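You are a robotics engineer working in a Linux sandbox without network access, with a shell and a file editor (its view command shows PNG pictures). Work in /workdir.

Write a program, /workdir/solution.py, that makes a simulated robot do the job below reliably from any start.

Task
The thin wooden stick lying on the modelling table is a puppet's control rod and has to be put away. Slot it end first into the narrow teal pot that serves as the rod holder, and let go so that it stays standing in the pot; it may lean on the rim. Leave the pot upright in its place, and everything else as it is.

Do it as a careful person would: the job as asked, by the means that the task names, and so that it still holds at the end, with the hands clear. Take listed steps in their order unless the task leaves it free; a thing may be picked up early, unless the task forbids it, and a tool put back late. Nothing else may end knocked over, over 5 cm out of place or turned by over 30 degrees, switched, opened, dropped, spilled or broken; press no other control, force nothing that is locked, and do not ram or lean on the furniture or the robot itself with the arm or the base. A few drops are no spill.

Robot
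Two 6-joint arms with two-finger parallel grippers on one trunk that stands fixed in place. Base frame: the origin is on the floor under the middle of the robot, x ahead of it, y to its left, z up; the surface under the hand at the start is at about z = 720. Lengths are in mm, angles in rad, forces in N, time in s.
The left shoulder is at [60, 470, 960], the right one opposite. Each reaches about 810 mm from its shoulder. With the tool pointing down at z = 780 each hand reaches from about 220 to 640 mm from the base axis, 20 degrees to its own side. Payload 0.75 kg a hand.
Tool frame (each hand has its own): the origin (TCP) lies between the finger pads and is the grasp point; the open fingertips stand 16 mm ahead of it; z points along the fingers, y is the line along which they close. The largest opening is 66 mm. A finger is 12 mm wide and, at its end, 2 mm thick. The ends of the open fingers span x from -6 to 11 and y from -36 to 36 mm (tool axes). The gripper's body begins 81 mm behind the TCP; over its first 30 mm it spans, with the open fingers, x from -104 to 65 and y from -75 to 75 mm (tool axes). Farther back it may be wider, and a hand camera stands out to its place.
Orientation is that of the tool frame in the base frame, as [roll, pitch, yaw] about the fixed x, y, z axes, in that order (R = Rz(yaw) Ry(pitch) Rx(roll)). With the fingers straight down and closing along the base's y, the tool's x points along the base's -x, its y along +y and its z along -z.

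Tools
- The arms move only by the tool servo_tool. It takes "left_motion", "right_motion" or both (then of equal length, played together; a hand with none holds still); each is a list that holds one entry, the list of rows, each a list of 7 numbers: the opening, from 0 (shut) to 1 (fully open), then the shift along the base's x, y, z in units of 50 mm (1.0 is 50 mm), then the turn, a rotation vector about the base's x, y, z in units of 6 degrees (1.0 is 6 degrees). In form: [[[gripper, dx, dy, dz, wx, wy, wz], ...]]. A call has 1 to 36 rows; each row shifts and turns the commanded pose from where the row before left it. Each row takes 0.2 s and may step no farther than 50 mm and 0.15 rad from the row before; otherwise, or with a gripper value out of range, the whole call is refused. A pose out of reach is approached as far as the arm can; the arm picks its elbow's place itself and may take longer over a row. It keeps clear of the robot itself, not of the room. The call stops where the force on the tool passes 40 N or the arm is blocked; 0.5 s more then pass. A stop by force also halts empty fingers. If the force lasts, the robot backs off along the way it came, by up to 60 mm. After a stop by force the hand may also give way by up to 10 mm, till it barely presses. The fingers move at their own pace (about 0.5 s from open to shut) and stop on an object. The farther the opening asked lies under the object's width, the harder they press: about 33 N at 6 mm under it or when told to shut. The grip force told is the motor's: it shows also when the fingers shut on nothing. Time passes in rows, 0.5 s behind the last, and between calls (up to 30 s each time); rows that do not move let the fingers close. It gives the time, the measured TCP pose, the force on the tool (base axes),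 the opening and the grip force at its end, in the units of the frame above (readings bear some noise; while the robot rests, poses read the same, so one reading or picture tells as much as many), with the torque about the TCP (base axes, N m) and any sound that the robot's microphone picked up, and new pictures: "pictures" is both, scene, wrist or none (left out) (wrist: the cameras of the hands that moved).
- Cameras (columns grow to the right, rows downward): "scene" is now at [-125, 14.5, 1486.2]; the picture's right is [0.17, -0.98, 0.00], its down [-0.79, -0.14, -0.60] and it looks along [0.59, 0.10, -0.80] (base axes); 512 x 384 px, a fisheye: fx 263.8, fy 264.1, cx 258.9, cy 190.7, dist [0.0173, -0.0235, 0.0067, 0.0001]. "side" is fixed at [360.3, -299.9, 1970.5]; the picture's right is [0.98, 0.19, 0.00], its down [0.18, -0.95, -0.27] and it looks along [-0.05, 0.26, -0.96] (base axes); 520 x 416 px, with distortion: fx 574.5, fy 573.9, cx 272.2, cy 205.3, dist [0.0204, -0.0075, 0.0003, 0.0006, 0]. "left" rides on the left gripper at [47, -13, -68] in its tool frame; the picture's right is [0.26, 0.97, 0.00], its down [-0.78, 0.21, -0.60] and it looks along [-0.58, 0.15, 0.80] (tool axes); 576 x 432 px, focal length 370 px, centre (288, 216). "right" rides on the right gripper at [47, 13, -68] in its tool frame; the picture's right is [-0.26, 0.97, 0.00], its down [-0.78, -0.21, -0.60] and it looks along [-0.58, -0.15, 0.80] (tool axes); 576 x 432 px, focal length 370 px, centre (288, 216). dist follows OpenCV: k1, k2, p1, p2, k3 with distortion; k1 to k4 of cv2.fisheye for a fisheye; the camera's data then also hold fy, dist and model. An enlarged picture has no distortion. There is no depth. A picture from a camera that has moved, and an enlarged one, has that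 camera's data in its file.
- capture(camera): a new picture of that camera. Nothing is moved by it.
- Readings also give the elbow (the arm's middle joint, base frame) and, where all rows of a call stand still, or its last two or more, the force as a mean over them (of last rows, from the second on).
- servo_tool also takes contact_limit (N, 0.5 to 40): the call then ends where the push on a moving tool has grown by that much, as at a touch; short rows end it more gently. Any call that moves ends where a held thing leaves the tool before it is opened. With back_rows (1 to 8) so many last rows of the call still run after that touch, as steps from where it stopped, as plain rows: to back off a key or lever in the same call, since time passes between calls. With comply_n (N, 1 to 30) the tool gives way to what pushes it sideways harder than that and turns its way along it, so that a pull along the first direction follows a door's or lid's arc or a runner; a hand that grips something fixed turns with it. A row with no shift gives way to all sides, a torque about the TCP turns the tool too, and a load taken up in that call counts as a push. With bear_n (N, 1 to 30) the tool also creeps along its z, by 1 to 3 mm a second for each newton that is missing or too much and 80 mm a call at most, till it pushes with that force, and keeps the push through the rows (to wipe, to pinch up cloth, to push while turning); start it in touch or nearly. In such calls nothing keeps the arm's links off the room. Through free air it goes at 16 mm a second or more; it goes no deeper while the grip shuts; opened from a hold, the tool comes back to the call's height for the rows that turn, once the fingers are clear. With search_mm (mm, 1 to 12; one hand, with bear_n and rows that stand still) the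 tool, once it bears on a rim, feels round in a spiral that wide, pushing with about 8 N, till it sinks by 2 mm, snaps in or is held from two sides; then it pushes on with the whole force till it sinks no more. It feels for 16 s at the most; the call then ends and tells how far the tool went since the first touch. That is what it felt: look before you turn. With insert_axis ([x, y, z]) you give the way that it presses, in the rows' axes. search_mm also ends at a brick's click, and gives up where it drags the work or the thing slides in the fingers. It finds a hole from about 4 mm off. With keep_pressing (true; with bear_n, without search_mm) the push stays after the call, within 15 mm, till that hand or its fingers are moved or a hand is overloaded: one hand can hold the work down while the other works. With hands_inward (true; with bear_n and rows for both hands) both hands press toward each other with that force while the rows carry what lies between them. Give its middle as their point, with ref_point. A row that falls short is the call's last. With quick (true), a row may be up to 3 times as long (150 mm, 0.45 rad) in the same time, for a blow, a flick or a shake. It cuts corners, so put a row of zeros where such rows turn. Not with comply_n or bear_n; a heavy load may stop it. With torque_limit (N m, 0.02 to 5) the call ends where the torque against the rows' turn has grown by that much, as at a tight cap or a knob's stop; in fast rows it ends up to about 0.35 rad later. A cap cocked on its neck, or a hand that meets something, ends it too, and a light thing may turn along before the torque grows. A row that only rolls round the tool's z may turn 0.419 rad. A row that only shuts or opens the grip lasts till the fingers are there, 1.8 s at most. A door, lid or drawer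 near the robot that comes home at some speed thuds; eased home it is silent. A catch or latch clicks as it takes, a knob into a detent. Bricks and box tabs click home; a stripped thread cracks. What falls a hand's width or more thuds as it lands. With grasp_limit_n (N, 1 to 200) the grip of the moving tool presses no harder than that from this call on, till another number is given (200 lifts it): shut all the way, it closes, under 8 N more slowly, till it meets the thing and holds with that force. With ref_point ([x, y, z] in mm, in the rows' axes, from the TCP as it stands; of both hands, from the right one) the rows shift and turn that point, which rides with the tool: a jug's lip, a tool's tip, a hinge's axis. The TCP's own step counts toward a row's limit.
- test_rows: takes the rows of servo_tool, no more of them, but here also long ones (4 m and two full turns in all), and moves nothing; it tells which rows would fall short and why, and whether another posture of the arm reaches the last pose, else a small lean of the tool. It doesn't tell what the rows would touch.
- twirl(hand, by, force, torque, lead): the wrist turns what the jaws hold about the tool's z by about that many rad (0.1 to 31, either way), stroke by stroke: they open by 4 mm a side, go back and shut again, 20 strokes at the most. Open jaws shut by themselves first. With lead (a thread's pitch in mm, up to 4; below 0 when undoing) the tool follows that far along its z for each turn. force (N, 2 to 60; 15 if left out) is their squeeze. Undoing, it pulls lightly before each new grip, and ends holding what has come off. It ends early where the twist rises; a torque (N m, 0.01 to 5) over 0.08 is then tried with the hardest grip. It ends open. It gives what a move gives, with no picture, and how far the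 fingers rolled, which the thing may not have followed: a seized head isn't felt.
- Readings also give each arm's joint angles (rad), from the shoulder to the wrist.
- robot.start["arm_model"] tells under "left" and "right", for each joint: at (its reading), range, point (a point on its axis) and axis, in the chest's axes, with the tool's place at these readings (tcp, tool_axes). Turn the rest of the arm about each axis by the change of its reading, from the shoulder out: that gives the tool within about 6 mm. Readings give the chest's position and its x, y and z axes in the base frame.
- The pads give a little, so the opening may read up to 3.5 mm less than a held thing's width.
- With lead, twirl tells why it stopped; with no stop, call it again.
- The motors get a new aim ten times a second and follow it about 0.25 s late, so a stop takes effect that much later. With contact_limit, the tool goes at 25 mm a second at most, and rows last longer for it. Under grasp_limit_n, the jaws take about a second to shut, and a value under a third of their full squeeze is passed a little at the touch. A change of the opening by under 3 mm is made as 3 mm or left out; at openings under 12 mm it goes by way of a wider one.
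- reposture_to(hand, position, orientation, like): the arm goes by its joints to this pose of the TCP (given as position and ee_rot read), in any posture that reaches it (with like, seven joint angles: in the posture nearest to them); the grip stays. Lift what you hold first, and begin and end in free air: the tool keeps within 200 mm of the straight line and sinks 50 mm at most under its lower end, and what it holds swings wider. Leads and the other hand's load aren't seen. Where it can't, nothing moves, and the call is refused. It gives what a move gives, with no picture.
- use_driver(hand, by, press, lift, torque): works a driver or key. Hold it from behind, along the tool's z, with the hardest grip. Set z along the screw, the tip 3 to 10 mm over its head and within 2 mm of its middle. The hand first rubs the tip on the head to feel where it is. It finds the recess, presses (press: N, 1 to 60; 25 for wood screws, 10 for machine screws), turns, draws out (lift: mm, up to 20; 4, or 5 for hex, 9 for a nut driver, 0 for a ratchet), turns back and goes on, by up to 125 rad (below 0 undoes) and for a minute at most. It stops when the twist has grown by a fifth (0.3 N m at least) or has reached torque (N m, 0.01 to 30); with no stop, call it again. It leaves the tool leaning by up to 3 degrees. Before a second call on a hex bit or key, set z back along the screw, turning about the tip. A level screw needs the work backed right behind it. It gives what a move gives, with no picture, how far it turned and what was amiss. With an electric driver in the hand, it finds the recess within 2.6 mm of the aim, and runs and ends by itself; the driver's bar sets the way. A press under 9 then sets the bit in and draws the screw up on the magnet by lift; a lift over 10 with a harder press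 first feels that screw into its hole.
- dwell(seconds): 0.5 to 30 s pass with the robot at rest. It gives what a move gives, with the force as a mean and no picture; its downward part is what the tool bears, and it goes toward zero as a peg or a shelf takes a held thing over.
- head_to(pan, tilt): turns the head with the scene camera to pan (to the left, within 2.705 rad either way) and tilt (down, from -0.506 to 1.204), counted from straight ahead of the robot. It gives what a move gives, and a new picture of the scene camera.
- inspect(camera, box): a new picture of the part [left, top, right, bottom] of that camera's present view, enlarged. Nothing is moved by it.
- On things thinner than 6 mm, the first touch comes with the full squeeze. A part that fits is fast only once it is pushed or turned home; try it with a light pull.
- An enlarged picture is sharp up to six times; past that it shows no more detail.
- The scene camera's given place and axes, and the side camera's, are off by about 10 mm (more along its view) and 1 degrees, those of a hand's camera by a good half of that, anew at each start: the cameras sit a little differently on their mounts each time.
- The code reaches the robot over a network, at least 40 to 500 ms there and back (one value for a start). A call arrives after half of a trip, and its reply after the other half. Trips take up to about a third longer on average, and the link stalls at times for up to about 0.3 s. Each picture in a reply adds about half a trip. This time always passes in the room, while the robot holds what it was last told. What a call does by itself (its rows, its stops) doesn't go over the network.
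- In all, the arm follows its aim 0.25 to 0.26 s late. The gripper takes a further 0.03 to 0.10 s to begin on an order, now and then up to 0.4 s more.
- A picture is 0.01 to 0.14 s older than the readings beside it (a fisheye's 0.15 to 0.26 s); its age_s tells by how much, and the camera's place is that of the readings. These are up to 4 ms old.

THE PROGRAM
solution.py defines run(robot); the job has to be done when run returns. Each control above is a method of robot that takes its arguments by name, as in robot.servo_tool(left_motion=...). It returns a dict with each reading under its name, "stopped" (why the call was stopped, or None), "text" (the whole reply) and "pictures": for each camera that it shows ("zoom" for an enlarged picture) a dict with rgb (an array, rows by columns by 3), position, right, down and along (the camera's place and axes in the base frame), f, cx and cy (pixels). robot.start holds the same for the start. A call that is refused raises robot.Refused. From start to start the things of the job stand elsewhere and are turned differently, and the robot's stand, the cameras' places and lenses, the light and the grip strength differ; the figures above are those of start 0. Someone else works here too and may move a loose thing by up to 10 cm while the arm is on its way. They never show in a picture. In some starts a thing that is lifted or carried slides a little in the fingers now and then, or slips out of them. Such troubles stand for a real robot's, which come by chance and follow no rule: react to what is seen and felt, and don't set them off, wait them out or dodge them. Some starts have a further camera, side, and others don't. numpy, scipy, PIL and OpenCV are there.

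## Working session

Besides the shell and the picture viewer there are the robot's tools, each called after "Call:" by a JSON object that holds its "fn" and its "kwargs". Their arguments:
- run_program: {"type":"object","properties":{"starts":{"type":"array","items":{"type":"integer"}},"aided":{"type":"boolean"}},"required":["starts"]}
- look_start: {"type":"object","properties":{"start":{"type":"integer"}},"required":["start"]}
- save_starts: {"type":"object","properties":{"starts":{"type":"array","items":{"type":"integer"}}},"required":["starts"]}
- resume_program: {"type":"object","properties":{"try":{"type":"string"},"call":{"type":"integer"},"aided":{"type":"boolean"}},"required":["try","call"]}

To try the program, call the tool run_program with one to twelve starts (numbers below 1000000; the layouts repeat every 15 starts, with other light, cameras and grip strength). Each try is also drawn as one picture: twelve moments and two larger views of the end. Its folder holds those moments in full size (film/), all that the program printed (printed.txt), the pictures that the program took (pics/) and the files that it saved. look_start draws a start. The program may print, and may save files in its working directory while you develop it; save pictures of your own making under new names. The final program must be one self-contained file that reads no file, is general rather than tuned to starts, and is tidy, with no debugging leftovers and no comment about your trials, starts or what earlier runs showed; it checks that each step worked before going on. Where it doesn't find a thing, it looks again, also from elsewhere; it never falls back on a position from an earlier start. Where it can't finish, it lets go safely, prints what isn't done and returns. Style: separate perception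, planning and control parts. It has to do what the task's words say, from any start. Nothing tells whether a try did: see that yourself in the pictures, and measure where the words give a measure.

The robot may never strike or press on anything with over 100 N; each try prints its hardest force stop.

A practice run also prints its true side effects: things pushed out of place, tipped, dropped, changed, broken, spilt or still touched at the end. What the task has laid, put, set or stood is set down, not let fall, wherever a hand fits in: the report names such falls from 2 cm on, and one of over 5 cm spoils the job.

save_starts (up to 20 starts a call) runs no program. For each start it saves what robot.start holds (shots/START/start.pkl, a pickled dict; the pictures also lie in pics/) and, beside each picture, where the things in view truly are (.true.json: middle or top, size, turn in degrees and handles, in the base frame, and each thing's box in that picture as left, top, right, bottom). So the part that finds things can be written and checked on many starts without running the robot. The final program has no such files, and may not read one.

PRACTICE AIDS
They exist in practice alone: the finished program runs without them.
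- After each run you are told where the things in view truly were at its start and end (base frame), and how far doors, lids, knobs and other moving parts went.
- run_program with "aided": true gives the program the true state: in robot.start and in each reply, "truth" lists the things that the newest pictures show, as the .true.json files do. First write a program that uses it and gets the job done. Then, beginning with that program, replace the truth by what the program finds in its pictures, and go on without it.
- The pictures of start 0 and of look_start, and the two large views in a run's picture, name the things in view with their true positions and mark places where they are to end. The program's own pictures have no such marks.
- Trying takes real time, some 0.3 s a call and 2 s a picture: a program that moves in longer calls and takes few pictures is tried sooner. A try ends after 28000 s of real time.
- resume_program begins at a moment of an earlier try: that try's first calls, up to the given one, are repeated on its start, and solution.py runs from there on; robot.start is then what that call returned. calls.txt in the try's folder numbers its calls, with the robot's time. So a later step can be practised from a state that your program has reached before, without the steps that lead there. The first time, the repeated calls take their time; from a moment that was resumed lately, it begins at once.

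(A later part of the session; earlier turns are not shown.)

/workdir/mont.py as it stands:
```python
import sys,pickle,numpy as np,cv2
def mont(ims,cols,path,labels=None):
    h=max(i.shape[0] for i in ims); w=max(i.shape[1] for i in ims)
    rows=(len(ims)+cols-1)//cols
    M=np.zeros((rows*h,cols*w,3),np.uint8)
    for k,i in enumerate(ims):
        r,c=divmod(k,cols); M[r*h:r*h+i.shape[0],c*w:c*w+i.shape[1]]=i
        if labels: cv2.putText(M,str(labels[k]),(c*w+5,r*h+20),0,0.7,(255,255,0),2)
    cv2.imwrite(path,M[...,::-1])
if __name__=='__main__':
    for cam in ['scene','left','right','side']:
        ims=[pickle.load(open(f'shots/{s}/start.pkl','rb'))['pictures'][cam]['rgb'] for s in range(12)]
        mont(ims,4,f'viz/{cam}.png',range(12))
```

```bash
cd /workdir && ls && cat build.sh && cat src/a_head.py && cat src/b_perception.py
```

```text
build.sh
dv.py
k0.py
k1.py
k2.py
k3.py
k4.py
k5.py
main.py
mont.py
mp.py
pics
runs
shots
solution.py
src
start0
viz
#!/bin/bash
cd /workdir
cat src/a_head.py src/b_perception.py src/c_planning.py src/d_control.py > main.py
if [ "$1" = final ]; then grep -v '# DEBUG$' main.py > solution.py; else cat main.py src/z_dev.py > solution.py; fi
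python3 -c "import ast;ast.parse(open('solution.py').read())"
"""Pick the wooden rod off the table and stand it in the teal pot.

One hand takes the rod near one end and turns it upright. The head camera and
the other hand's camera then see rod and pot together, so that the rod's tip is
steered relative to the pot and the errors of cameras and arms cancel out.

Lengths are in mm and angles in rad, in the base frame unless said otherwise.
"""
import itertools
from typing import NamedTuple, Optional

import cv2
import numpy as np
from scipy import ndimage
from scipy.optimize import least_squares
from scipy.spatial.transform import Rotation

UP = np.array([0.0, 0.0, 1.0])
TABLE_Z = 720.0

ROD_LENGTH = 170.0
ROD_RADIUS = 4.0
POT_RADIUS = 28.0
POT_BORE = 24.0          # inner radius
POT_HEIGHT = 80.0
POT_FLOOR = 5.0          # thickness of the bottom

FULL_OPENING = 66.0
FINGERTIP = np.array([8.0, 0.0, 16.0])   # tool frame: the tips' corner on the camera's side


class Setback(Exception):
    """A step did not work; the job goes on from a fresh look at the table."""


class Pose(NamedTuple):
    p: np.ndarray
    R: np.ndarray

    def shifted(self, offset):
        return Pose(self.p + offset, self.R)

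    def to_base(self, local):
        return self.p + np.asarray(local) @ self.R.T

    def to_local(self, point):
        return (np.asarray(point) - self.p) @ self.R


class Rod(NamedTuple):
    """The rod, by one end and the unit vector from there to the other."""
    tip: np.ndarray
    axis: np.ndarray

    def at(self, distance):
        return self.tip + np.multiply.outer(distance, self.axis)

    def at_height(self, z):
        return self.at((z - self.tip[2]) / self.axis[2])

    def shifted(self, offset):
        return Rod(self.tip + offset, self.axis)

    def reversed(self):
        return Rod(self.at(ROD_LENGTH), -self.axis)

    def to_base(self, pose):
        return Rod(pose.to_base(self.tip), pose.R @ self.axis)

    def to_local(self, pose):
        return Rod(pose.to_local(self.tip), self.axis @ pose.R)

    @property
    def lean(self):
        return angle_between(self.axis, UP)


def unit(vector):
    return vector / np.linalg.norm(vector)


def angle_between(a, b):
    return float(np.arccos(np.clip(unit(a) @ unit(b), -1.0, 1.0)))


def heading(azimuth):
    return np.stack([np.cos(azimuth), np.sin(azimuth), np.zeros_like(azimuth)], axis=-1)


def level(vector):
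    return vector * np.array([1.0, 1.0, 0.0])


def level_distance(a, b):
    return np.linalg.norm(level(a - b), axis=-1)


def turn(rotation_vector):
    return Rotation.from_rotvec(rotation_vector).as_matrix()


def turn_between(start, end):
    return Rotation.from_matrix(end @ start.T).as_rotvec()


# ---------------------------------------------------------------------------
# Perception
# ---------------------------------------------------------------------------

class Camera(NamedTuple):
    position: np.ndarray
    axes: np.ndarray         # rows: right, down, along
    focal: float
    centre: np.ndarray
    fisheye: bool

    @classmethod
    def of(cls, picture):
        return cls(np.array(picture["position"], float),
                   np.array([picture["right"], picture["down"], picture["along"]], float),
                   float(picture["f"]), np.array([picture["cx"], picture["cy"]], float),
                   picture.get("model") == "fisheye")

    def shifted(self, offset):
        return self._replace(position=self.position + offset)

    def project(self, points):
        local = (points - self.position) @ self.axes.T
        across, depth = local[..., :2], local[..., 2:]
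        if self.fisheye:
            radius = np.linalg.norm(across, axis=-1, keepdims=True) + 1e-9
            return self.centre + self.focal * across / radius * np.arctan2(radius, depth)
        return self.centre + self.focal * across / np.maximum(depth, 1.0)

    def rays(self, pixels):
        across = (np.asarray(pixels, float) - self.centre) / self.focal
        return across @ self.axes[:2] + self.axes[2]

    def on_plane(self, pixels, z):
        rays = self.rays(pixels)
        return self.position + rays * (z - self.position[2]) / np.minimum(rays[..., 2:], -1e-3)

    def mm_per_pixel(self, point):
        return float((point - self.position) @ self.axes[2]) / self.focal


class View:
    """A picture as colour maps relative to the table top, free of the light's cast."""

    def __init__(self, picture, around, camera=None):
        self.camera = camera or Camera.of(picture)
        rgb = cv2.GaussianBlur(picture["rgb"].astype(np.float32), (0, 0), 0.9)
        self.size = np.array(rgb.shape[1::-1])
        colour = np.log(rgb + 8.0)
        colour -= self._table_colour(colour, around)
        red, green, blue = np.moveaxis(colour, 2, 0)
        self.light = colour.mean(axis=2)
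        self.teal = (np.clip((green - red - 0.12) / 0.16, 0, 1)
                     * (np.abs(blue - green) < 0.3)).astype(np.float32)
        self.black = (self.light < -0.85) & (green - red < 0.2)
        bare = (np.abs(red - blue) < 0.15) & (np.abs(red - green) < 0.08) & (self.light > -0.6)
        warmth = red - blue - self._local_mean(red - blue, bare)
        self.wood = ((warmth > 0.15) & (red - green < 0.62 * warmth + 0.03)
                     & (red - green > 0.0) & (self.light > -1.3))

    def _table_colour(self, colour, around):
        steps = np.linspace(-170, 170, 35)
        grid = np.array([[around[0] + x, around[1] + y, TABLE_Z] for x in steps for y in steps])
        pixels = self.camera.project(grid)
        columns, rows = pixels[self.shows(pixels)].astype(int).T
        samples = colour[rows, columns] if len(rows) > 50 else colour.reshape(-1, 3)
        light = samples.mean(axis=1)
        return np.median(samples[light >= np.percentile(light, 65)], axis=0)

    @staticmethod
    def _local_mean(values, mask):
        weight = mask.astype(np.float32)
        return (cv2.GaussianBlur(values * weight, (0, 0), 20)
                / (cv2.GaussianBlur(weight, (0, 0), 20) + 0.02))

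    def shows(self, pixels, margin=0):
        return np.all((pixels >= margin) & (pixels <= self.size - 1 - margin), axis=-1)

    @staticmethod
    def sample(image, pixels):
        return ndimage.map_coordinates(image, [pixels[..., 1], pixels[..., 0]],
                                       order=1, mode="nearest", output=np.float32)


def pot_score(view, rims):
    """How well an upright pot with its rim's middle at each of rims fits (0 to 1).

    Returns the fit of the dark opening inside the lighter rim, and that of the teal outline.
    """
    camera = view.camera
    sight = rims.mean(axis=0) - camera.position
    facing = np.arctan2(-sight[1], -sight[0])
    gap = max(1.5, 1.2 * camera.mm_per_pixel(rims.mean(axis=0)))

    def seen(image, offsets):
        return view.sample(image, camera.project(rims[:, None] + offsets))

    ring = heading(np.linspace(0, 2 * np.pi, 24, endpoint=False))
    near = heading(facing + np.linspace(-1.3, 1.3, 12))
    sides = np.repeat(heading(facing + np.array([-1, 1]) * np.pi / 2), 8, axis=0)
    normals = np.concatenate([near, -near, sides])
    depths = np.concatenate([np.full(12, 1.0), np.zeros(12), np.tile(np.linspace(0, 1, 8), 2)])
    axis = -POT_HEIGHT * depths[:, None] * UP
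    outline = np.clip(seen(view.teal, axis + (POT_RADIUS - gap) * normals)
                      - seen(view.teal, axis + (POT_RADIUS + gap) * normals), 0, 1)
    inside = (POT_BORE - 1.3 * gap) * ring
    step = seen(view.light, (POT_BORE + POT_RADIUS) / 2 * ring) - seen(view.light, inside)
    opening = np.clip(step / 0.7, 0, 1) * seen(view.teal, inside)
    return opening.mean(axis=1), outline.mean(axis=1)


def find_pot(view, around, reach):
    """The middle of the pot's rim, within reach of around; None if it is not seen."""
    def best(rims):
        return rims[np.argmax(sum(pot_score(view, rims)))]

    def refine(rim):
        basis = view.camera.axes[:2].tolist() + [8 * unit(rim - view.camera.position)]
        moves = np.array(list(itertools.product(range(-2, 3), repeat=3))) @ np.array(basis)
        for step in (2.0, 1.0, 0.5, 0.25):
            rim = best(rim + step * moves)
        return rim

    steps = np.arange(-reach, reach + 1, 3.0)
    x, y = np.meshgrid(around[0] + steps, around[1] + steps)
    grid = np.stack([x, y, np.full_like(x, TABLE_Z + POT_HEIGHT)], axis=-1).reshape(-1, 3)
    pixels = view.camera.project(grid)
    hollow = cv2.blur(view.teal * (view.light < -1.1), (5, 5))
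    grid = grid[view.shows(pixels) & (view.sample(hollow, pixels) > 0.3)]
    found = []
    while len(grid) and len(found) < 3:
        seed = best(grid)
        grid = grid[level_distance(grid, seed) > POT_RADIUS]
        rim = refine(seed)
        opening, outline = np.ravel(pot_score(view, rim[None]))
        found.append((opening + outline if opening > 0.4 and outline > 0.25 else 0.0, rim))
    score, rim = max(found, key=lambda item: item[0], default=(0.0, None))
    return rim if score > 0 else None


class Bar(NamedTuple):
    """A straight wood-coloured strip as thick as the rod, on the plane where it was sought."""
    ends: np.ndarray
    free: np.ndarray         # for each end: it is the rod's own, not where it goes out of sight

    @property
    def length(self):
        return float(np.linalg.norm(self.ends[1] - self.ends[0]))

    @property
    def axis(self):
        return unit(self.ends[1] - self.ends[0])

    def toward(self, direction):
        return self if self.axis @ direction >= 0 else Bar(self.ends[::-1], self.free[::-1])


def strongest_strip(spots):
    """The line (a point and a direction) with most spots on it and fewest beside it."""
    angles = np.radians(np.arange(0, 180, 1.0))
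    profile = np.array([-1] * 4 + [0] * 3 + [1] * 9 + [0] * 3 + [-1] * 4, float)
    middle = spots.mean(axis=0)
    best = (-np.inf, None, None)
    for normal in heading(angles)[:, :2]:
        offsets = (spots - middle) @ normal
        first = offsets.min() - len(profile)
        counts = np.bincount(np.round(offsets - first).astype(int)).astype(float)
        scores = ndimage.correlate1d(counts, profile, mode="constant")
        if scores.max() > best[0]:
            best = (scores.max(), middle + (first + scores.argmax()) * normal, normal)
    return best[1], np.array([-best[2][1], best[2][0]])


def find_bars(view, centre, plane, reach):
    """The bars on the plane through centre that is spanned by the two rows of plane.

    reach is how far to look along each of the two. The plane is rastered in millimetres.
    """
    def pixels_of(spots):
        return view.camera.project(centre + spots @ plane)

    def seen(mask, spots):
        pixels = pixels_of(spots)
        return (view.sample(mask, pixels) > 0.5) & view.shows(pixels)

    raster = np.stack(np.meshgrid(*[np.arange(-r, r + 1.0) for r in reach], indexing="ij"), axis=-1)
    wood = seen(view.wood, raster).astype(np.uint8)
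    disc = cv2.getStructuringElement(cv2.MORPH_ELLIPSE, (19, 19))
    bulky = cv2.dilate(cv2.morphologyEx(wood, cv2.MORPH_OPEN, disc), np.ones((5, 5), np.uint8))
    spots = raster[(wood > 0) & (bulky == 0)]
    steps = np.arange(-2.0 * max(reach), 2.0 * max(reach))
    bars = []
    for _ in range(6):
        if len(spots) < 80:
            break
        origin, direction = strongest_strip(spots)
        for _ in range(3):
            beside = np.abs((spots - origin) @ [-direction[1], direction[0]]) <= 7.5
            place = np.round((spots - origin) @ direction - steps[0]).astype(int).clip(0, len(steps) - 1)
            counts = np.bincount(place[beside], minlength=len(steps))
            filled = ndimage.uniform_filter1d(counts.astype(float), 3) >= 3
            behind_fingers = seen(view.black, origin + np.outer(steps, direction))
            runs, _ = ndimage.label(ndimage.binary_closing(filled | behind_fingers, np.ones(6)))
            own = filled & (runs == np.argmax(np.bincount(runs, weights=counts * filled)))
            members = beside & own[place]
            if members.sum() < 40:
                break
            ends = origin + np.outer(steps[own][[0, -1]], direction)
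            origin = spots[members].mean(axis=0)
            direction = np.linalg.svd(spots[members] - origin, full_matrices=False)[2][0]
        else:
            ends = origin + np.outer((ends - origin) @ direction, direction)
            outward = unit(ends[1] - ends[0])
            beyond = ends[:, None] + np.multiply.outer([[-3, -5, -7], [3, 5, 7]], outward)
            free = (view.shows(pixels_of(beyond)) & (np.abs(beyond) < reach).all(axis=-1)
                    & ~seen(view.black, beyond) & ~seen(view.wood, beyond)).all(axis=1)
            if own.sum() > 20:
                bars.append(Bar(centre + ends @ plane, free))
        spots = spots[~beside] if members.sum() < 40 else spots[~members]
    return bars


def bars_on_table(view, around, reach):
    centre = level(around) + (TABLE_Z + ROD_RADIUS) * UP
    return find_bars(view, centre, np.eye(3)[:2], (reach, reach))


def find_lying_rod(view, around, reach):
    """The rod on the table, seen from afar; None if it is not seen."""
    bars = [bar for bar in bars_on_table(view, around, reach)
            if 0.8 < bar.length / ROD_LENGTH < 1.2 and bar.free.all()]
    if not bars:
        return None
    bar = min(bars, key=lambda bar: abs(bar.length - ROD_LENGTH))
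    return Rod(bar.ends.mean(axis=0) - bar.axis * ROD_LENGTH / 2, bar.axis)


def refind_lying_rod(view, expected):
    """The rod on the table from close by, and whether its butt shows; (None, False) if it is gone."""
    for bar in bars_on_table(view, expected.at(ROD_LENGTH / 2), 170):
        bar = bar.toward(expected.axis)
        miss = np.linalg.norm(np.cross(bar.ends.mean(axis=0) - expected.tip, expected.axis))
        if bar.length > 70 and angle_between(bar.axis, expected.axis) < 0.35 and miss < 55:
            hidden = 0.0 if bar.free[1] else max(0.0, (expected.at(ROD_LENGTH) - bar.ends[1]) @ bar.axis)
            return Rod(bar.ends[1] + (hidden - ROD_LENGTH) * bar.axis, bar.axis), bool(bar.free[1])
    return None, False


def mount_error(view, tool, opening):
    """Where a hand's camera truly sits, relative to its given place, in the tool frame.

    It follows from where the tips of the two open fingers show; None if they do not.
    """
    labels, _ = ndimage.label(ndimage.binary_opening(view.black, iterations=2))
    origin = tool.to_local(view.camera.position)
    tips, rays = [], []
    for side in (-1, 1):
        tip = FINGERTIP + [0.0, side * (opening / 2 + 0.5), 0.0]
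        shank = view.camera.project(tool.to_base(tip + [0.0, side * 7.0, -16.0]))
        rows, columns = np.nonzero(labels)
        if not len(rows):
            return None
        nearest = np.argmin(np.hypot(columns - shank[0], rows - shank[1]))
        own = labels[rows, columns] == labels[rows[nearest], columns[nearest]]
        sight = view.camera.rays(np.column_stack([columns[own], rows[own]])) @ tool.R
        spots = origin + sight * (tip[2] - origin[2]) / sight[:, 2:]
        pointed = spots[:, 0] - 0.7 * side * spots[:, 1]
        pointed[np.linalg.norm(spots - tip, axis=1) > 28] = -np.inf
        tips.append(tip)
        rays.append(unit(sight[np.argmax(pointed)]))
    fit = least_squares(lambda e: np.append(np.cross(np.array(tips) - origin - e, rays), e / 20),
                        np.zeros(3))
    return fit.x if np.linalg.norm(fit.x) < 25 and fit.cost < 3 else None


class Sighting(NamedTuple):
    """The raised rod in one picture. Places count from the middle of the pot's rim."""
    eye: np.ndarray
    bar: Bar                 # from its lower end to its upper one
    wobble: float            # how far the camera's axes may be off


def sight_rod(view, rim, expected, wobble):
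    """The raised rod near where it is expected (counted from the rim); None if it is not seen."""
    eye = view.camera.position - rim
    across = unit(np.cross(expected.axis, eye))
    middle = expected.at(ROD_LENGTH / 2)
    for bar in find_bars(view, rim + middle, np.array([across, expected.axis]), (90, 150)):
        bar = Bar(bar.ends - rim, bar.free).toward(expected.axis)
        if bar.axis @ expected.axis > 0.7 and np.abs((bar.ends - middle) @ across).min() < 55:
            under = bar.ends[0] - 3 * bar.axis
            at_rim = eye + (under - eye) * eye[2] / (eye[2] - under[2])
            behind_wall = abs(np.linalg.norm(at_rim) - POT_BORE) < 7 and at_rim @ level(eye) > 0
            in_pot = expected.tip[2] < 0 or behind_wall
            return Sighting(eye, Bar(bar.ends, bar.free & [not in_pot, True]), wobble)
    return None


def sighting_misses(sighting, rod):
    """By how much the rod misses the sighting's ends: sideways, and lengthwise if they are free."""
    misses = []
    for end, free, distance, sign in zip(*sighting.bar, (0.0, ROD_LENGTH), (-1, 1)):
        ray = unit(end - sighting.eye)
        across = unit(np.cross(ray, rod.axis))
        miss = end - rod.at(distance)
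        misses.append(miss @ across)
        if free:
            misses.append(miss @ np.cross(across, ray) - sign * ROD_RADIUS * abs(ray @ rod.axis))
    return misses


def fit_rod(sightings, expected, doubt):
    """The rod that best fits the sightings, and the largest miss that is left.

    expected fills in what they leave open; doubt is how far its tip may be off in x, y and z.
    """
    across = np.linalg.svd(expected.axis[None])[2][1:]
    wobbles = np.repeat([sighting.wobble for sighting in sightings], 3)
    spread = np.concatenate([doubt, [0.15, 0.15], wobbles])

    def rod_of(x):
        return Rod(expected.tip + x[:3], unit(expected.axis + x[3:5] @ across))

    def misses(x):
        return np.concatenate([sighting_misses(sighting, rod_of(x).to_base(Pose(np.zeros(3), turn(error))))
                               for sighting, error in zip(sightings, x[5:].reshape(-1, 3))])

    fit = least_squares(lambda x: np.concatenate([misses(x) / 1.5, x / spread]),
                        np.zeros(len(spread)), x_scale=spread)
    return rod_of(fit.x), float(np.abs(misses(fit.x)).max())


def rod_in_opening(view, rim):
    """Whether wood shows inside the pot's opening."""
    steps = np.arange(-POT_BORE, POT_BORE + 1, 1.0)
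    spots = np.array([[x, y, 0.0] for x in steps for y in steps if np.hypot(x, y) <= POT_BORE])
    return view.sample(view.wood, view.camera.project(rim + spots)).sum() > 40
```

```bash
cd /workdir && cat src/c_planning.py && cat src/z_dev.py && cat dv.py
```

```text
# ---------------------------------------------------------------------------
# Planning
# ---------------------------------------------------------------------------

STUB = 42.0              # length of rod left behind the fingers
HOVER = 45.0             # height of the tip over the rim when it arrives
TILTS = np.radians([17, 25, 33])

# Tool frame: corners of the open fingers, the gripper's body and its camera mounts.
HAND_OUTLINE = np.array(
    [[x, y, z] for x, width, z in [(2, 36, 16), (0, 50, -25), (-15, 75, -81), (25, 75, -81),
                                   (65, 25, -68), (-104, 25, -81), (-110, 25, -125)]
     for y in (-width, 0, width)], float)


def rot_y(angle):
    return turn([0.0, angle, 0.0])


def rot_z(angle):
    return turn([0.0, 0.0, angle])


class Kinematics:
    """A six-joint arm with a spherical wrist, elbow up and the wrist bent forward."""

    def __init__(self, start, side):
        model = start["arm_model"][side]
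        points = np.array(model["point"])
        upper, fore = points[3] - points[1], points[5] - points[3]
        self.shoulder = np.array(start["chest position"]) + points[1]
        self.upper, self.fore = np.linalg.norm(upper), np.linalg.norm(fore)
        self.hand = np.linalg.norm(np.array(model["tcp"]) - points[5])
        self.crook = model["at"][3] - angle_between(upper, fore)
        self.sense = np.sign(model["axis"][0][2])
        self.low, self.high = np.delete(np.array(model["range"]), 2, axis=0).T
        # A stretched elbow and a straight wrist are singular, so they count as limits.
        self.low[2], self.low[4] = self.crook + 0.15, 0.1

    def forward(self, q):
        waist = rot_z(self.sense * q[0])
        forearm = waist @ rot_y(q[1] + q[2])
        R = forearm @ rot_z(self.sense * q[3]) @ rot_y(q[4]) @ rot_z(self.sense * q[5])
        upper = waist @ rot_y(q[1] + self.crook)[:, 2]
        return Pose(self.shoulder + self.upper * upper + self.fore * forearm[:, 2]
                    + self.hand * R[:, 2], R)

    def inverse(self, pose):
        """The joint angles for a pose; beyond reach, those of the arm stretched toward it."""
        wrist = pose.p - self.hand * pose.R[:, 2] - self.shoulder
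        bend = np.arccos(np.clip((wrist @ wrist - self.upper ** 2 - self.fore ** 2)
                                 / (2 * self.upper * self.fore), -1, 1))
        slope = (np.arctan2(np.hypot(*wrist[:2]), wrist[2])
                 - np.arctan2(self.fore * np.sin(bend), self.upper + self.fore * np.cos(bend)))
        azimuth = np.arctan2(wrist[1], wrist[0])
        m = (rot_z(azimuth) @ rot_y(slope + bend)).T @ pose.R
        return np.array([self.sense * azimuth, slope - self.crook, bend + self.crook,
                         self.sense * np.arctan2(m[1, 2], m[0, 2]),
                         np.arccos(np.clip(m[2, 2], -1, 1)),
                         self.sense * np.arctan2(m[2, 1], -m[2, 0])])

    def margin(self, poses):
        """How near the joints come to their limits along these poses; below 0 if they fail."""
        q = np.array([self.inverse(pose) for pose in poses])
        if len(q) > 1 and np.abs(np.diff(q, axis=0)).max() > np.pi:
            return -1.0
        return float(np.minimum(q - self.low, self.high - q).min())

    def sweep(self, start, end):
        """The poses that the tool passes when the joints go straight from start to end."""
        a, b = self.inverse(start), self.inverse(end)
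        count = int(np.abs(b - a).max() / 0.06) + 2
        return [self.forward(q) for q in np.linspace(a, b, count + 1)[1:-1]] + [end]


def leaning_tool(direction, tilt):
    """The tool pointing down and, by tilt, along a level direction, which its camera faces."""
    z = np.sin(tilt) * direction - np.cos(tilt) * UP
    x = -np.cos(tilt) * direction - np.sin(tilt) * UP
    return np.column_stack([x, np.cross(z, x), z])


def rest_pose(kinematics):
    """High and to the side, out of the head camera's way."""
    position = kinematics.shoulder * [1.0, 0.72, 1.0] + [270.0, 0.0, 60.0]
    return Pose(position, leaning_tool(heading(0.0), 0.0))


def grasp_pose(rod, tilt):
    """Fingertips on the table astride the rod near its butt, leaning toward its tip."""
    R = leaning_tool(-rod.axis, tilt)
    return Pose(rod.at(ROD_LENGTH - STUB) - ROD_RADIUS * UP - R @ FINGERTIP, R)


def inspection_pose(rod, tilt):
    """Over the rod's butt, from where the hand's camera sees all of the rod."""
    return grasp_pose(rod, tilt).shifted(55.0 * UP + 85.0 * rod.axis)


def upright_pose(held, tip, azimuth):
    """The tool pose that stands the held rod (tool frame) on tip, fingers toward azimuth."""
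    ahead = unit(UP - held.axis[2] * held.axis)
    local = np.column_stack([ahead, np.cross(held.axis, ahead), held.axis])
    R = rot_z(azimuth) @ local.T
    return Pose(tip - R @ held.tip, R)


def pot_clearance(points, rim):
    """The least distance of the points from the pot."""
    beside = level_distance(points, rim) - POT_RADIUS
    return float(np.hypot(np.maximum(beside, 0), np.maximum(points[..., 2] - rim[2], 0)).min())


def clearance(poses, held, rim):
    """The least distance of the hand and the held rod from table and pot along the poses."""
    outline = np.concatenate([HAND_OUTLINE, held.at(np.linspace(0, ROD_LENGTH, 9))])
    points = np.array([pose.to_base(outline) for pose in poses])
    return min(pot_clearance(points, rim), points[..., 2].min() - TABLE_Z)


def shortfall(value, wanted):
    """A cost that is 0 while value is as large as wanted, and 1 where it is 0."""
    return max(0.0, 1 - value / wanted) ** 2


def plan_insertion(kinematics, held, rim, start):
    """The cheapest way from start to hold the rod upright over the pot: (cost, poses)."""
    outward = np.arctan2(*(rim - kinematics.shoulder)[1::-1])
    options = []
    for swing in np.radians(np.arange(-60, 61, 7.5)):
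        over = upright_pose(held, rim + HOVER * UP, outward + swing)
        depths = np.linspace(0, HOVER + POT_HEIGHT, 4)
        margin = kinematics.margin([over.shifted(-depth * UP) for depth in depths])
        if margin > 0.05:
            # A hand that comes from the head's side would hide the rod from its camera.
            aside = angle_between(heading(outward + swing), level(rim))
            options.append((6 * shortfall(margin, 0.5) + 6 * shortfall(aside, 1.0)
                            + 0.5 * abs(swing), over))
    for cost, over in sorted(options, key=lambda option: option[0]):
        for rise, extra in itertools.product((0, 40, 80, 120), (0, 40)):
            first, last = start.shifted(rise * UP), over.shifted(extra * UP)
            poses = [first] + kinematics.sweep(first, last)
            if kinematics.margin(poses) > 0.02 and clearance(poses, held, rim) > HOVER - 10:
                travel = np.abs(kinematics.inverse(last) - kinematics.inverse(first)).max()
                return cost + 0.2 * travel, poses + [over]
    return None


class Pick(NamedTuple):
    side: str
    rod: Rod                 # its tip is the end that goes into the pot
    tilt: float


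def pick_options(arms, rod, rim):
    """Each way to take the lying rod, with its cost."""
    for side, way, tilt in itertools.product(arms, (rod, rod.reversed()), TILTS):
        grasp, look = grasp_pose(way, tilt), inspection_pose(way, tilt)
        poses = [look.shifted(100 * UP), look, grasp, grasp.shifted(80 * UP)]
        margin = arms[side].margin(poses)
        room = pot_clearance(np.array([pose.to_base(HAND_OUTLINE) for pose in poses]), rim)
        if margin > 0.05 and room > 5:
            yield 4 * shortfall(margin, 0.45) + 6 * shortfall(room, 40) + 3 * tilt, Pick(side, way, tilt)


def plan_pick(arms, rod, rim) -> Optional[Pick]:
    """The best way to take the rod such that the same hand can stand it in the pot."""
    plans = []
    for cost, pick in pick_options(arms, rod, rim):
        grasp = grasp_pose(pick.rod, pick.tilt)
        insertion = plan_insertion(arms[pick.side], pick.rod.to_local(grasp), rim,
                                   grasp.shifted(60 * UP))
        if insertion:
            plans.append((cost + insertion[0], pick))
    return min(plans, key=lambda plan: plan[0], default=(0, None))[1]


def plan_watch(kinematics, rim, holder):
    """Poses, best first, from which the free hand's camera sees the rod over the pot."""
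    inward = np.arctan2(*(rim - kinematics.shoulder)[1::-1])
    obstacle = holder.to_base(np.append(HAND_OUTLINE, [[0, 0, -200]], axis=0))
    options = []
    for swing, distance in itertools.product(np.radians(np.arange(-50, 51, 10)), (230, 270, 320)):
        direction = heading(inward + swing)
        pose = Pose(rim - distance * direction + 240 * UP, leaning_tool(direction, 0.22))
        margin = kinematics.margin([pose])
        room = level_distance(pose.to_base(HAND_OUTLINE)[:, None], obstacle).min()
        if margin > 0.05 and room > 80:
            baseline = angle_between(direction, level(rim))
            options.append((2 * shortfall(margin, 0.4) + 4 * shortfall(baseline, 1.5)
                            + 2 * shortfall(room, 150) + distance / 200, pose))
    return [pose for _, pose in sorted(options, key=lambda option: option[0])]


def can_insert(kinematics, pose, held, rim):
    """Whether the hand can go straight down from pose till the rod stands on the pot's floor."""
    drop = held.to_base(pose).tip[2] - TABLE_Z - POT_FLOOR
    poses = [pose.shifted(-depth * UP) for depth in np.linspace(0, drop, 4)]
    hand = poses[-1].to_base(HAND_OUTLINE)
    return (kinematics.margin(poses) > 0 and pot_clearance(hand, rim) > 12
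            and hand[:, 2].min() > TABLE_Z + 15)


def plan_lay_down(kinematics, pick, held, rim, start):
    """A way from start to just over the place where the rod lay, and the tool's lowest height there."""
    # The rod may have turned in the fingers; the tool leans so that it comes down level.
    tilt = np.clip(np.arcsin(-held.axis[2]), 0.0, TILTS[-1])
    away = unit(level(pick.rod.at(ROD_LENGTH / 2) - rim))
    for aside, rise in itertools.product((0, 30, 60), (0, 40, 80, 120)):
        grasp = grasp_pose(pick.rod.shifted(aside * away), tilt)
        low = held.to_base(grasp).at(np.array([0.0, ROD_LENGTH]))[:, 2].min() - ROD_RADIUS
        down = grasp.shifted((max(TABLE_Z - low, 0.0) + 25) * UP)
        first = start.shifted(rise * UP)
        poses = [first] + kinematics.sweep(first, down.shifted((rise + 50) * UP)) + [down]
        if kinematics.margin(poses) > 0 and clearance(poses, held, rim) > 20:
            return poses, grasp.p[2] - 15
    return None



# ---- development wrapper ----
_run = run
class _Proxy:
    def __init__(self, robot):
        self._r = robot; self.start = robot.start; self.Refused = robot.Refused; self.n = 0; self.log = []; self.lines = []
    def __getattr__(self, name):
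        f = getattr(self._r, name)
        def call(**kw):
            r = f(**kw); self.n += 1
            tr = {t['name']: t for t in r.get('truth') or []}
            s = tr.get('stirring stick'); p = tr.get('stirrer pot')
            t = '' if not s else ' | stick %s yaw %s tilt %s z %s' % (s['centre'], s['yaw'], s['tilt'], s['foot_top_z'])
            t += '' if not p else ' pot %s' % p['centre'][:2]
            if name == 'servo_tool':
                h = 'left' if 'left_motion' in kw else 'right'; rows = np.array(kw[h + '_motion'][0])
                line = '   #%d %s n%d d%s -> %s F%s w%.1f %s' % (self.n, h[0], len(rows), (rows[:, 1:4].sum(0) * 50).round(), r[h + '_position'], r[h + '_ft_force'], r[h + '_grip_width'], r['stopped'] or '')
            else:
                line = '   #%d %s %s' % (self.n, name, kw.get('camera', '')) + t
            print(line)
            self.log.append((name, kw, r))
            return r
        return call
def run(robot):
    import pickle
    np.set_printoptions(precision=2, suppress=True, linewidth=200)
    import io, contextlib
    px = _Proxy(robot); buf = io.StringIO()
    try:
        with contextlib.redirect_stdout(buf):
            _run(px)
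    finally:
        open('trace.txt', 'w').write(buf.getvalue())
        print('\n'.join(l[:150] for l in buf.getvalue().splitlines() if l[:1].isupper()))
        pickle.dump((robot.start, px.log), open('log.pkl', 'wb'))
import pickle,sys,numpy as np,cv2
from main import *
from mont import mont
np.set_printoptions(precision=2,suppress=True,linewidth=170)
def load(run):
    import glob
    return pickle.load(open(glob.glob(f'runs/{run}*/log.pkl')[0],'rb'))
def pic(log,n): return list(log[n-1][2]['pictures'].values())[0]
def truth(log,n): return {t['name']:t for t in log[n-1][2].get('truth') or []}
def draw(p,around,reach=150):
    v=View(p,around);im=p['rgb'].copy()
    im[v.wood]=(im[v.wood]*.6+np.array([255,0,255])*.4).astype(np.uint8)
    r=find_pot(v,around,reach)
    if r is not None:
        for rad,dz in((POT_RADIUS,0),(POT_BORE,0),(POT_RADIUS,-80)):
            cv2.polylines(im,[(v.camera.project(r+rad*heading(np.linspace(0,6.283,40))+dz*UP)*16).astype(np.int32)],True,(255,255,0),1,cv2.LINE_AA,4)
    for b in find_bars(v):
        cv2.line(im,*[tuple(int(x) for x in e) for e in b.ends],(255,0,0),1)
    return im,v,r
if __name__=='__main__':
    start,log=load(sys.argv[1]);around=np.array([*map(float,sys.argv[2].split(',')),800.]);ims=[]
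    for n in map(int,sys.argv[3:]):
        im,v,r=draw(pic(log,n),around);ims.append(im);print(n,r,None if r is None else np.ravel(pot_score(v,r[None])),v.camera.position)
    mont(ims,min(len(ims),3) if len(ims)!=4 else 2,'viz/a.png',sys.argv[3:])
```

```bash
cd /workdir && cat src/d_control.py
```

```text
# ---------------------------------------------------------------------------
# Control
# ---------------------------------------------------------------------------

ROW_SHIFT, ROW_TURN = 50.0, np.radians(6)    # the units of servo_tool's rows
MAX_ROWS = 36
OPEN, HALF_OPEN, SHUT = 1.0, 0.5, 0.0
HEAD_WOBBLE, HAND_WOBBLE = 0.015, 0.07      # how far the cameras' given axes may be off
ATTEMPTS = 6


class Arm:
    """One arm with its gripper and camera. Moves are reckoned from the pose that it reads."""

    def __init__(self, robot, side):
        self.robot, self.side = robot, side
        self.kinematics = Kinematics(robot.start, side)
        self.reading = robot.start
        self.opening = OPEN
        self.camera_error = np.zeros(3)

    @property
    def pose(self):
        return Pose(np.array(self.reading[f"{self.side}_position"], float),
                    Rotation.from_euler("xyz", self.reading[f"{self.side}_ee_rot"]).as_matrix())

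    @property
    def width(self):
        return self.reading[f"{self.side}_grip_width"]

    @property
    def holding(self):
        return self.opening == SHUT and ROD_RADIUS * 0.75 < self.width < ROD_RADIUS * 3

    def _play(self, steps):
        rows = [[self.opening, *map(float, step)] for step in steps]
        carrying = self.holding
        for first in range(0, len(rows), MAX_ROWS):
            motion = {f"{self.side}_motion": [rows[first:first + MAX_ROWS]]}
            self.reading = self.robot.servo_tool(pictures="none", **motion)
            if self.reading["stopped"]:
                raise Setback(f"the {self.side} arm {self.reading['stopped']}")
            if carrying and not self.holding:
                raise Setback("the rod has slipped out of the fingers")

    def follow(self, poses, pace=1.0):
        steps = []
        for last, pose in zip([self.pose] + poses, poses):
            shift, twist = pose.p - last.p, turn_between(last.R, pose.R)
            count = int(max(np.linalg.norm(shift) / 35, np.linalg.norm(twist) / 0.11) / pace) + 1
            steps += [np.append(shift / ROW_SHIFT, twist / ROW_TURN) / count] * count
        self._play(steps)

    def shift(self, offset, pace=0.4):
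        self.follow([self.pose.shifted(offset)], pace)

    def travel(self, pose):
        self.follow(self.kinematics.sweep(self.pose, pose))

    def settle(self, pose, tolerance):
        """Go to a nearby pose, making up for what the joints' friction holds back."""
        for _ in range(4):
            self.follow([pose], 0.5)
            if np.linalg.norm(self.pose.p - pose.p) < tolerance:
                break

    def feel_down(self, lowest):
        """Lower the tool in short steps till it just touches; False if it gets down to lowest."""
        step, held_back = 3.0, 0.0
        while self.pose.p[2] > lowest:
            before = self.pose.p[2]
            self.shift(-step * UP)
            sunk = before - self.pose.p[2]
            held_back = held_back + step - sunk if sunk < 0.7 * step else 0.0
            if held_back > 1.3 * step:
                # This takes the push off; the joints' friction keeps the tool where it is.
                self.shift((held_back + 3) * UP)
                return True
        return False

    def grip(self, opening):
        self.opening = opening
        self._play([np.zeros(6)] * 3)

    def look(self, around):
        """A picture of the hand's camera, whose place is checked against the open fingers."""
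        picture = self.robot.capture(camera=self.side)["pictures"][self.side]
        view = View(picture, around)
        if self.width > FULL_OPENING - 3:
            error = mount_error(view, self.pose, self.width)
            self.camera_error = self.camera_error if error is None else error
        view.camera = view.camera.shifted(self.pose.R @ self.camera_error)
        return view


class Head:
    def __init__(self, robot):
        self.robot = robot
        self.picture = robot.start["pictures"]["scene"]

    def face(self, point):
        sight = point - self.picture["position"]
        reply = self.robot.head_to(pan=float(np.arctan2(sight[1], sight[0])),
                                   tilt=float(min(np.arctan2(-sight[2], np.hypot(*sight[:2])), 1.2)))
        self.picture = reply["pictures"]["scene"]

    def look(self, point, radius):
        """An enlarged picture of all within radius of point."""
        camera = Camera.of(self.picture)
        half = camera.focal * np.arctan2(radius, np.linalg.norm(point - camera.position))
        centre = np.clip(camera.project(point), half, self.picture["rgb"].shape[1::-1] - half)
        box = [int(edge) for edge in (*(centre - half), *(centre + half))]
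        return View(self.robot.inspect(camera="scene", box=box)["pictures"]["zoom"], point)


class Job:
    def __init__(self, robot):
        self.head = Head(robot)
        self.arms = {side: Arm(robot, side) for side in ("left", "right")}
        self.rim = None          # the middle of the pot's rim
        self.pick = None         # how the rod was taken
        self.held = None         # the rod in the frame of the tool that holds it

    @property
    def holder(self):
        return self.arms[self.pick.side]

    @property
    def watcher(self):
        return self.arms["left" if self.pick.side == "right" else "right"]

    def rod(self, pose=None):
        """The held rod, counted from the middle of the rim."""
        return self.held.to_base(pose or self.holder.pose).shifted(-self.rim)

    # Looking

    def vantages(self):
        """Views of the table, each with the spot at its middle."""
        for x, y, radius in [(480, 0, 380), (400, -150, 240), (400, 150, 240), (620, -150, 240),
                             (620, 150, 240), (480, -480, 320), (480, 480, 320), (220, 0, 320)]:
            spot = np.array([x, y, TABLE_Z], float)
            self.head.face(spot)
            yield self.head.look(spot, radius), spot

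    def search(self, finder, name):
        for view, spot in self.vantages():
            found = finder(view, spot, 450)
            if found is not None:
                return found
        raise Setback(f"the {name} is not to be seen")

    def track_pot(self):
        """Look closely at the pot; gives the view and the rim as it has it (None if not seen)."""
        view = self.head.look(self.rim + 30 * UP, 170)
        seen = find_pot(view, self.rim, 160)
        if seen is not None:
            self.rim = view.camera.on_plane(view.camera.project(seen), TABLE_Z + POT_HEIGHT)
        return view, seen

    def survey(self):
        """Find the pot, with the hands out of the way; True if the rod stands in it."""
        self.clear_hands()
        self.rim = self.search(find_pot, "pot")
        view, seen = self.track_pot()
        return seen is not None and rod_in_opening(view, seen)

    def measure(self, doubt):
        """See rod and pot together, and from that correct how the rod lies in the hand."""
        views = [(*self.track_pot(), HEAD_WOBBLE)]
        view = self.watcher.look(self.rim)
        views.append((view, find_pot(view, self.rim, 160), HAND_WOBBLE))
        expected = self.rod()
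        sightings = [sight_rod(view, seen, expected, wobble)
                     for view, seen, wobble in views if seen is not None]
        sightings = [sighting for sighting in sightings if sighting]
        if not sightings:
            raise Setback("the rod is not to be seen over the pot")
        rod, miss = fit_rod(sightings, expected, doubt)
        print("measure", [s.bar.free * 1 for s in sightings], "tip", rod.tip, "axis", rod.axis, "miss", round(miss, 1), "change", rod.tip - expected.tip, "rim", self.rim)  # DEBUG
        self.held = rod.shifted(self.rim).to_local(self.holder.pose)
        return rod

    # Moving

    def clear_hands(self):
        if self.pick and self.holder.holding:
            self.rest(self.watcher)
            self.lay_down()
        for arm in self.arms.values():
            self.rest(arm)

    @staticmethod
    def rest(arm):
        rest = rest_pose(arm.kinematics)
        if np.linalg.norm(arm.pose.p - rest.p) > 30:
            if arm.pose.p[2] < TABLE_Z + 220:
                arm.shift((TABLE_Z + 240 - arm.pose.p[2]) * UP, 1.0)
            arm.opening = OPEN
            arm.travel(rest)

    def take(self):
        """Grip the rod near its butt and lift it."""
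        rod = self.search(find_lying_rod, "rod")
        self.pick = plan_pick({side: arm.kinematics for side, arm in self.arms.items()}, rod, self.rim)
        if self.pick is None:
            raise Setback("no hand reaches both the rod and the pot")
        arm, rod, tilt = self.holder, self.pick.rod, self.pick.tilt
        print("pick", self.pick)  # DEBUG
        arm.travel(inspection_pose(rod, tilt).shifted(100 * UP))
        for _ in range(3):
            arm.settle(inspection_pose(rod, tilt), 12)
            seen, butt_shows = refind_lying_rod(arm.look(rod.at(100.0)), rod)
            if seen is None:
                raise Setback("the rod is not where it was")
            moved = np.linalg.norm(seen.at(ROD_LENGTH) - rod.at(ROD_LENGTH))
            print("inspect", butt_shows, seen.at(ROD_LENGTH), seen.axis, moved, arm.camera_error)  # DEBUG
            rod = seen if butt_shows else seen.shifted(30 * seen.axis)
            if butt_shows and moved < 40:
                break
        arm.opening = HALF_OPEN
        arm.settle(grasp_pose(rod, tilt).shifted(28 * UP), 6)
        seen, _ = refind_lying_rod(arm.look(rod.at(100.0)), rod)
        if seen is None or np.linalg.norm(seen.at(ROD_LENGTH) - rod.at(ROD_LENGTH)) > 25:
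            raise Setback("the rod is not where it was")
        print("hover", seen.at(ROD_LENGTH), seen.axis)  # DEBUG
        self.pick = self.pick._replace(rod=seen)
        grasp = grasp_pose(seen, tilt)
        arm.settle(grasp.shifted(12 * UP), 4)
        arm.feel_down(grasp.p[2] - 20)
        self.held = seen.to_local(grasp.shifted(seen.axis * ((arm.pose.p - grasp.p) @ seen.axis)))
        arm.grip(SHUT)
        if not arm.holding:
            raise Setback("the fingers have missed the rod")
        print("gripped", arm.pose.p - grasp.p, arm.width)  # DEBUG
        arm.shift(80 * UP)

    def lay_down(self):
        """Put the rod back on the table, to take it afresh or to leave it there."""
        arm = self.holder
        self.draw_out()
        plan = plan_lay_down(arm.kinematics, self.pick, self.held, self.rim, arm.pose)
        if plan is None:
            raise Setback("there is no way to lay the rod down")
        poses, lowest = plan
        arm.follow(poses, 0.7)
        arm.feel_down(lowest)
        arm.grip(HALF_OPEN)

    def draw_out(self):
        """Lift the rod clear of the pot if it is in or near it."""
        rod = self.rod()
        if rod.lean < 0.7 and rod.tip[2] < HOVER - 15 and np.linalg.norm(level(rod.tip)) < 70:
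            self.holder.shift((HOVER + 10 - rod.tip[2]) * UP)

    def carry(self):
        """Bring the rod upright over the pot, and the other hand's camera to where it sees both."""
        for _ in range(3):
            aim = self.rim
            plan = plan_insertion(self.holder.kinematics, self.held, aim, self.holder.pose)
            if plan is None:
                raise Setback("the pot is out of this hand's reach")
            self.holder.follow(plan[1])
            self.track_pot()
            if level_distance(aim, self.rim) < 25:
                break
        for pose in plan_watch(self.watcher.kinematics, self.rim, self.holder.pose)[:1]:
            self.watcher.travel(pose)

    def line_up(self):
        """Bring the tip close over the middle of the opening; False if the pot has been moved."""
        aim = self.rim
        for _ in range(8):
            rod = self.measure(np.array([25.0, 25.0, 10.0]))
            if level_distance(aim, self.rim) > 25:
                return False
            off = np.linalg.norm(level(rod.tip))
            if off < 6 and rod.lean < 0.12 and rod.tip[2] > 0:
                return True
            R = self.holder.pose.R
            if rod.lean > 0.08:
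                R = turn(0.75 * np.cross(rod.axis, UP)) @ R
            goal = Pose(self.rim + (HOVER if off > 20 or rod.lean > 0.12 else 30) * UP - R @ self.held.tip, R)
            if not can_insert(self.holder.kinematics, goal, self.held, self.rim):
                raise Setback("the rod sits badly in the fingers")
            self.holder.settle(goal, 4)
        raise Setback("the rod could not be lined up with the pot")

    def lower(self, depth):
        """Take the rod's tip down the pot's axis to this depth under the rim."""
        for _ in range(10):
            tip = self.rod().tip
            if tip[2] + depth < 3:
                return
            self.holder.shift(-0.7 * level(tip) - min(tip[2] + depth, 15.0) * UP)
        raise Setback("the rod does not go down into the pot")

    def inside(self):
        """Whether the rod is seen to pass through the opening, well clear of the rim."""
        rod = self.measure(np.array([6.0, 6.0, 8.0]))
        return np.linalg.norm(rod.at_height(0.0)) < POT_BORE - ROD_RADIUS

    def insert(self):
        """Lower the rod till it stands on the pot's floor; False if it is off the opening."""
        floor = POT_HEIGHT - POT_FLOOR
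        for depth in (-8, 25, floor - 14):
            self.lower(depth)
            if not self.inside():
                return False
        touched = self.holder.feel_down(self.holder.pose.p[2] - self.rod().tip[2] - floor - 12)
        print("touched", touched, self.rod().tip)  # DEBUG
        return self.inside() and self.rod().tip[2] < 14 - floor

    def stand(self):
        """Stand the held rod in the pot and let go."""
        for _ in range(3):
            self.carry()
            if self.line_up() and self.insert():
                self.holder.grip(OPEN)
                self.holder.shift(-100 * self.holder.pose.R[:, 2] + 20 * UP, 0.6)
                return
            self.draw_out()
            self.rest(self.watcher)
        raise Setback("the rod did not get into the pot")


def run(robot):
    job = Job(robot)
    for attempt in range(ATTEMPTS + 1):
        try:
            if job.survey():
                print("Done: the rod stands in the pot.")
                return
            if attempt < ATTEMPTS:
                job.take()
                job.stand()
        except Setback as setback:
            print(f"Setback: {setback}.")
    print("Not done: the rod does not stand in the pot.")
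```

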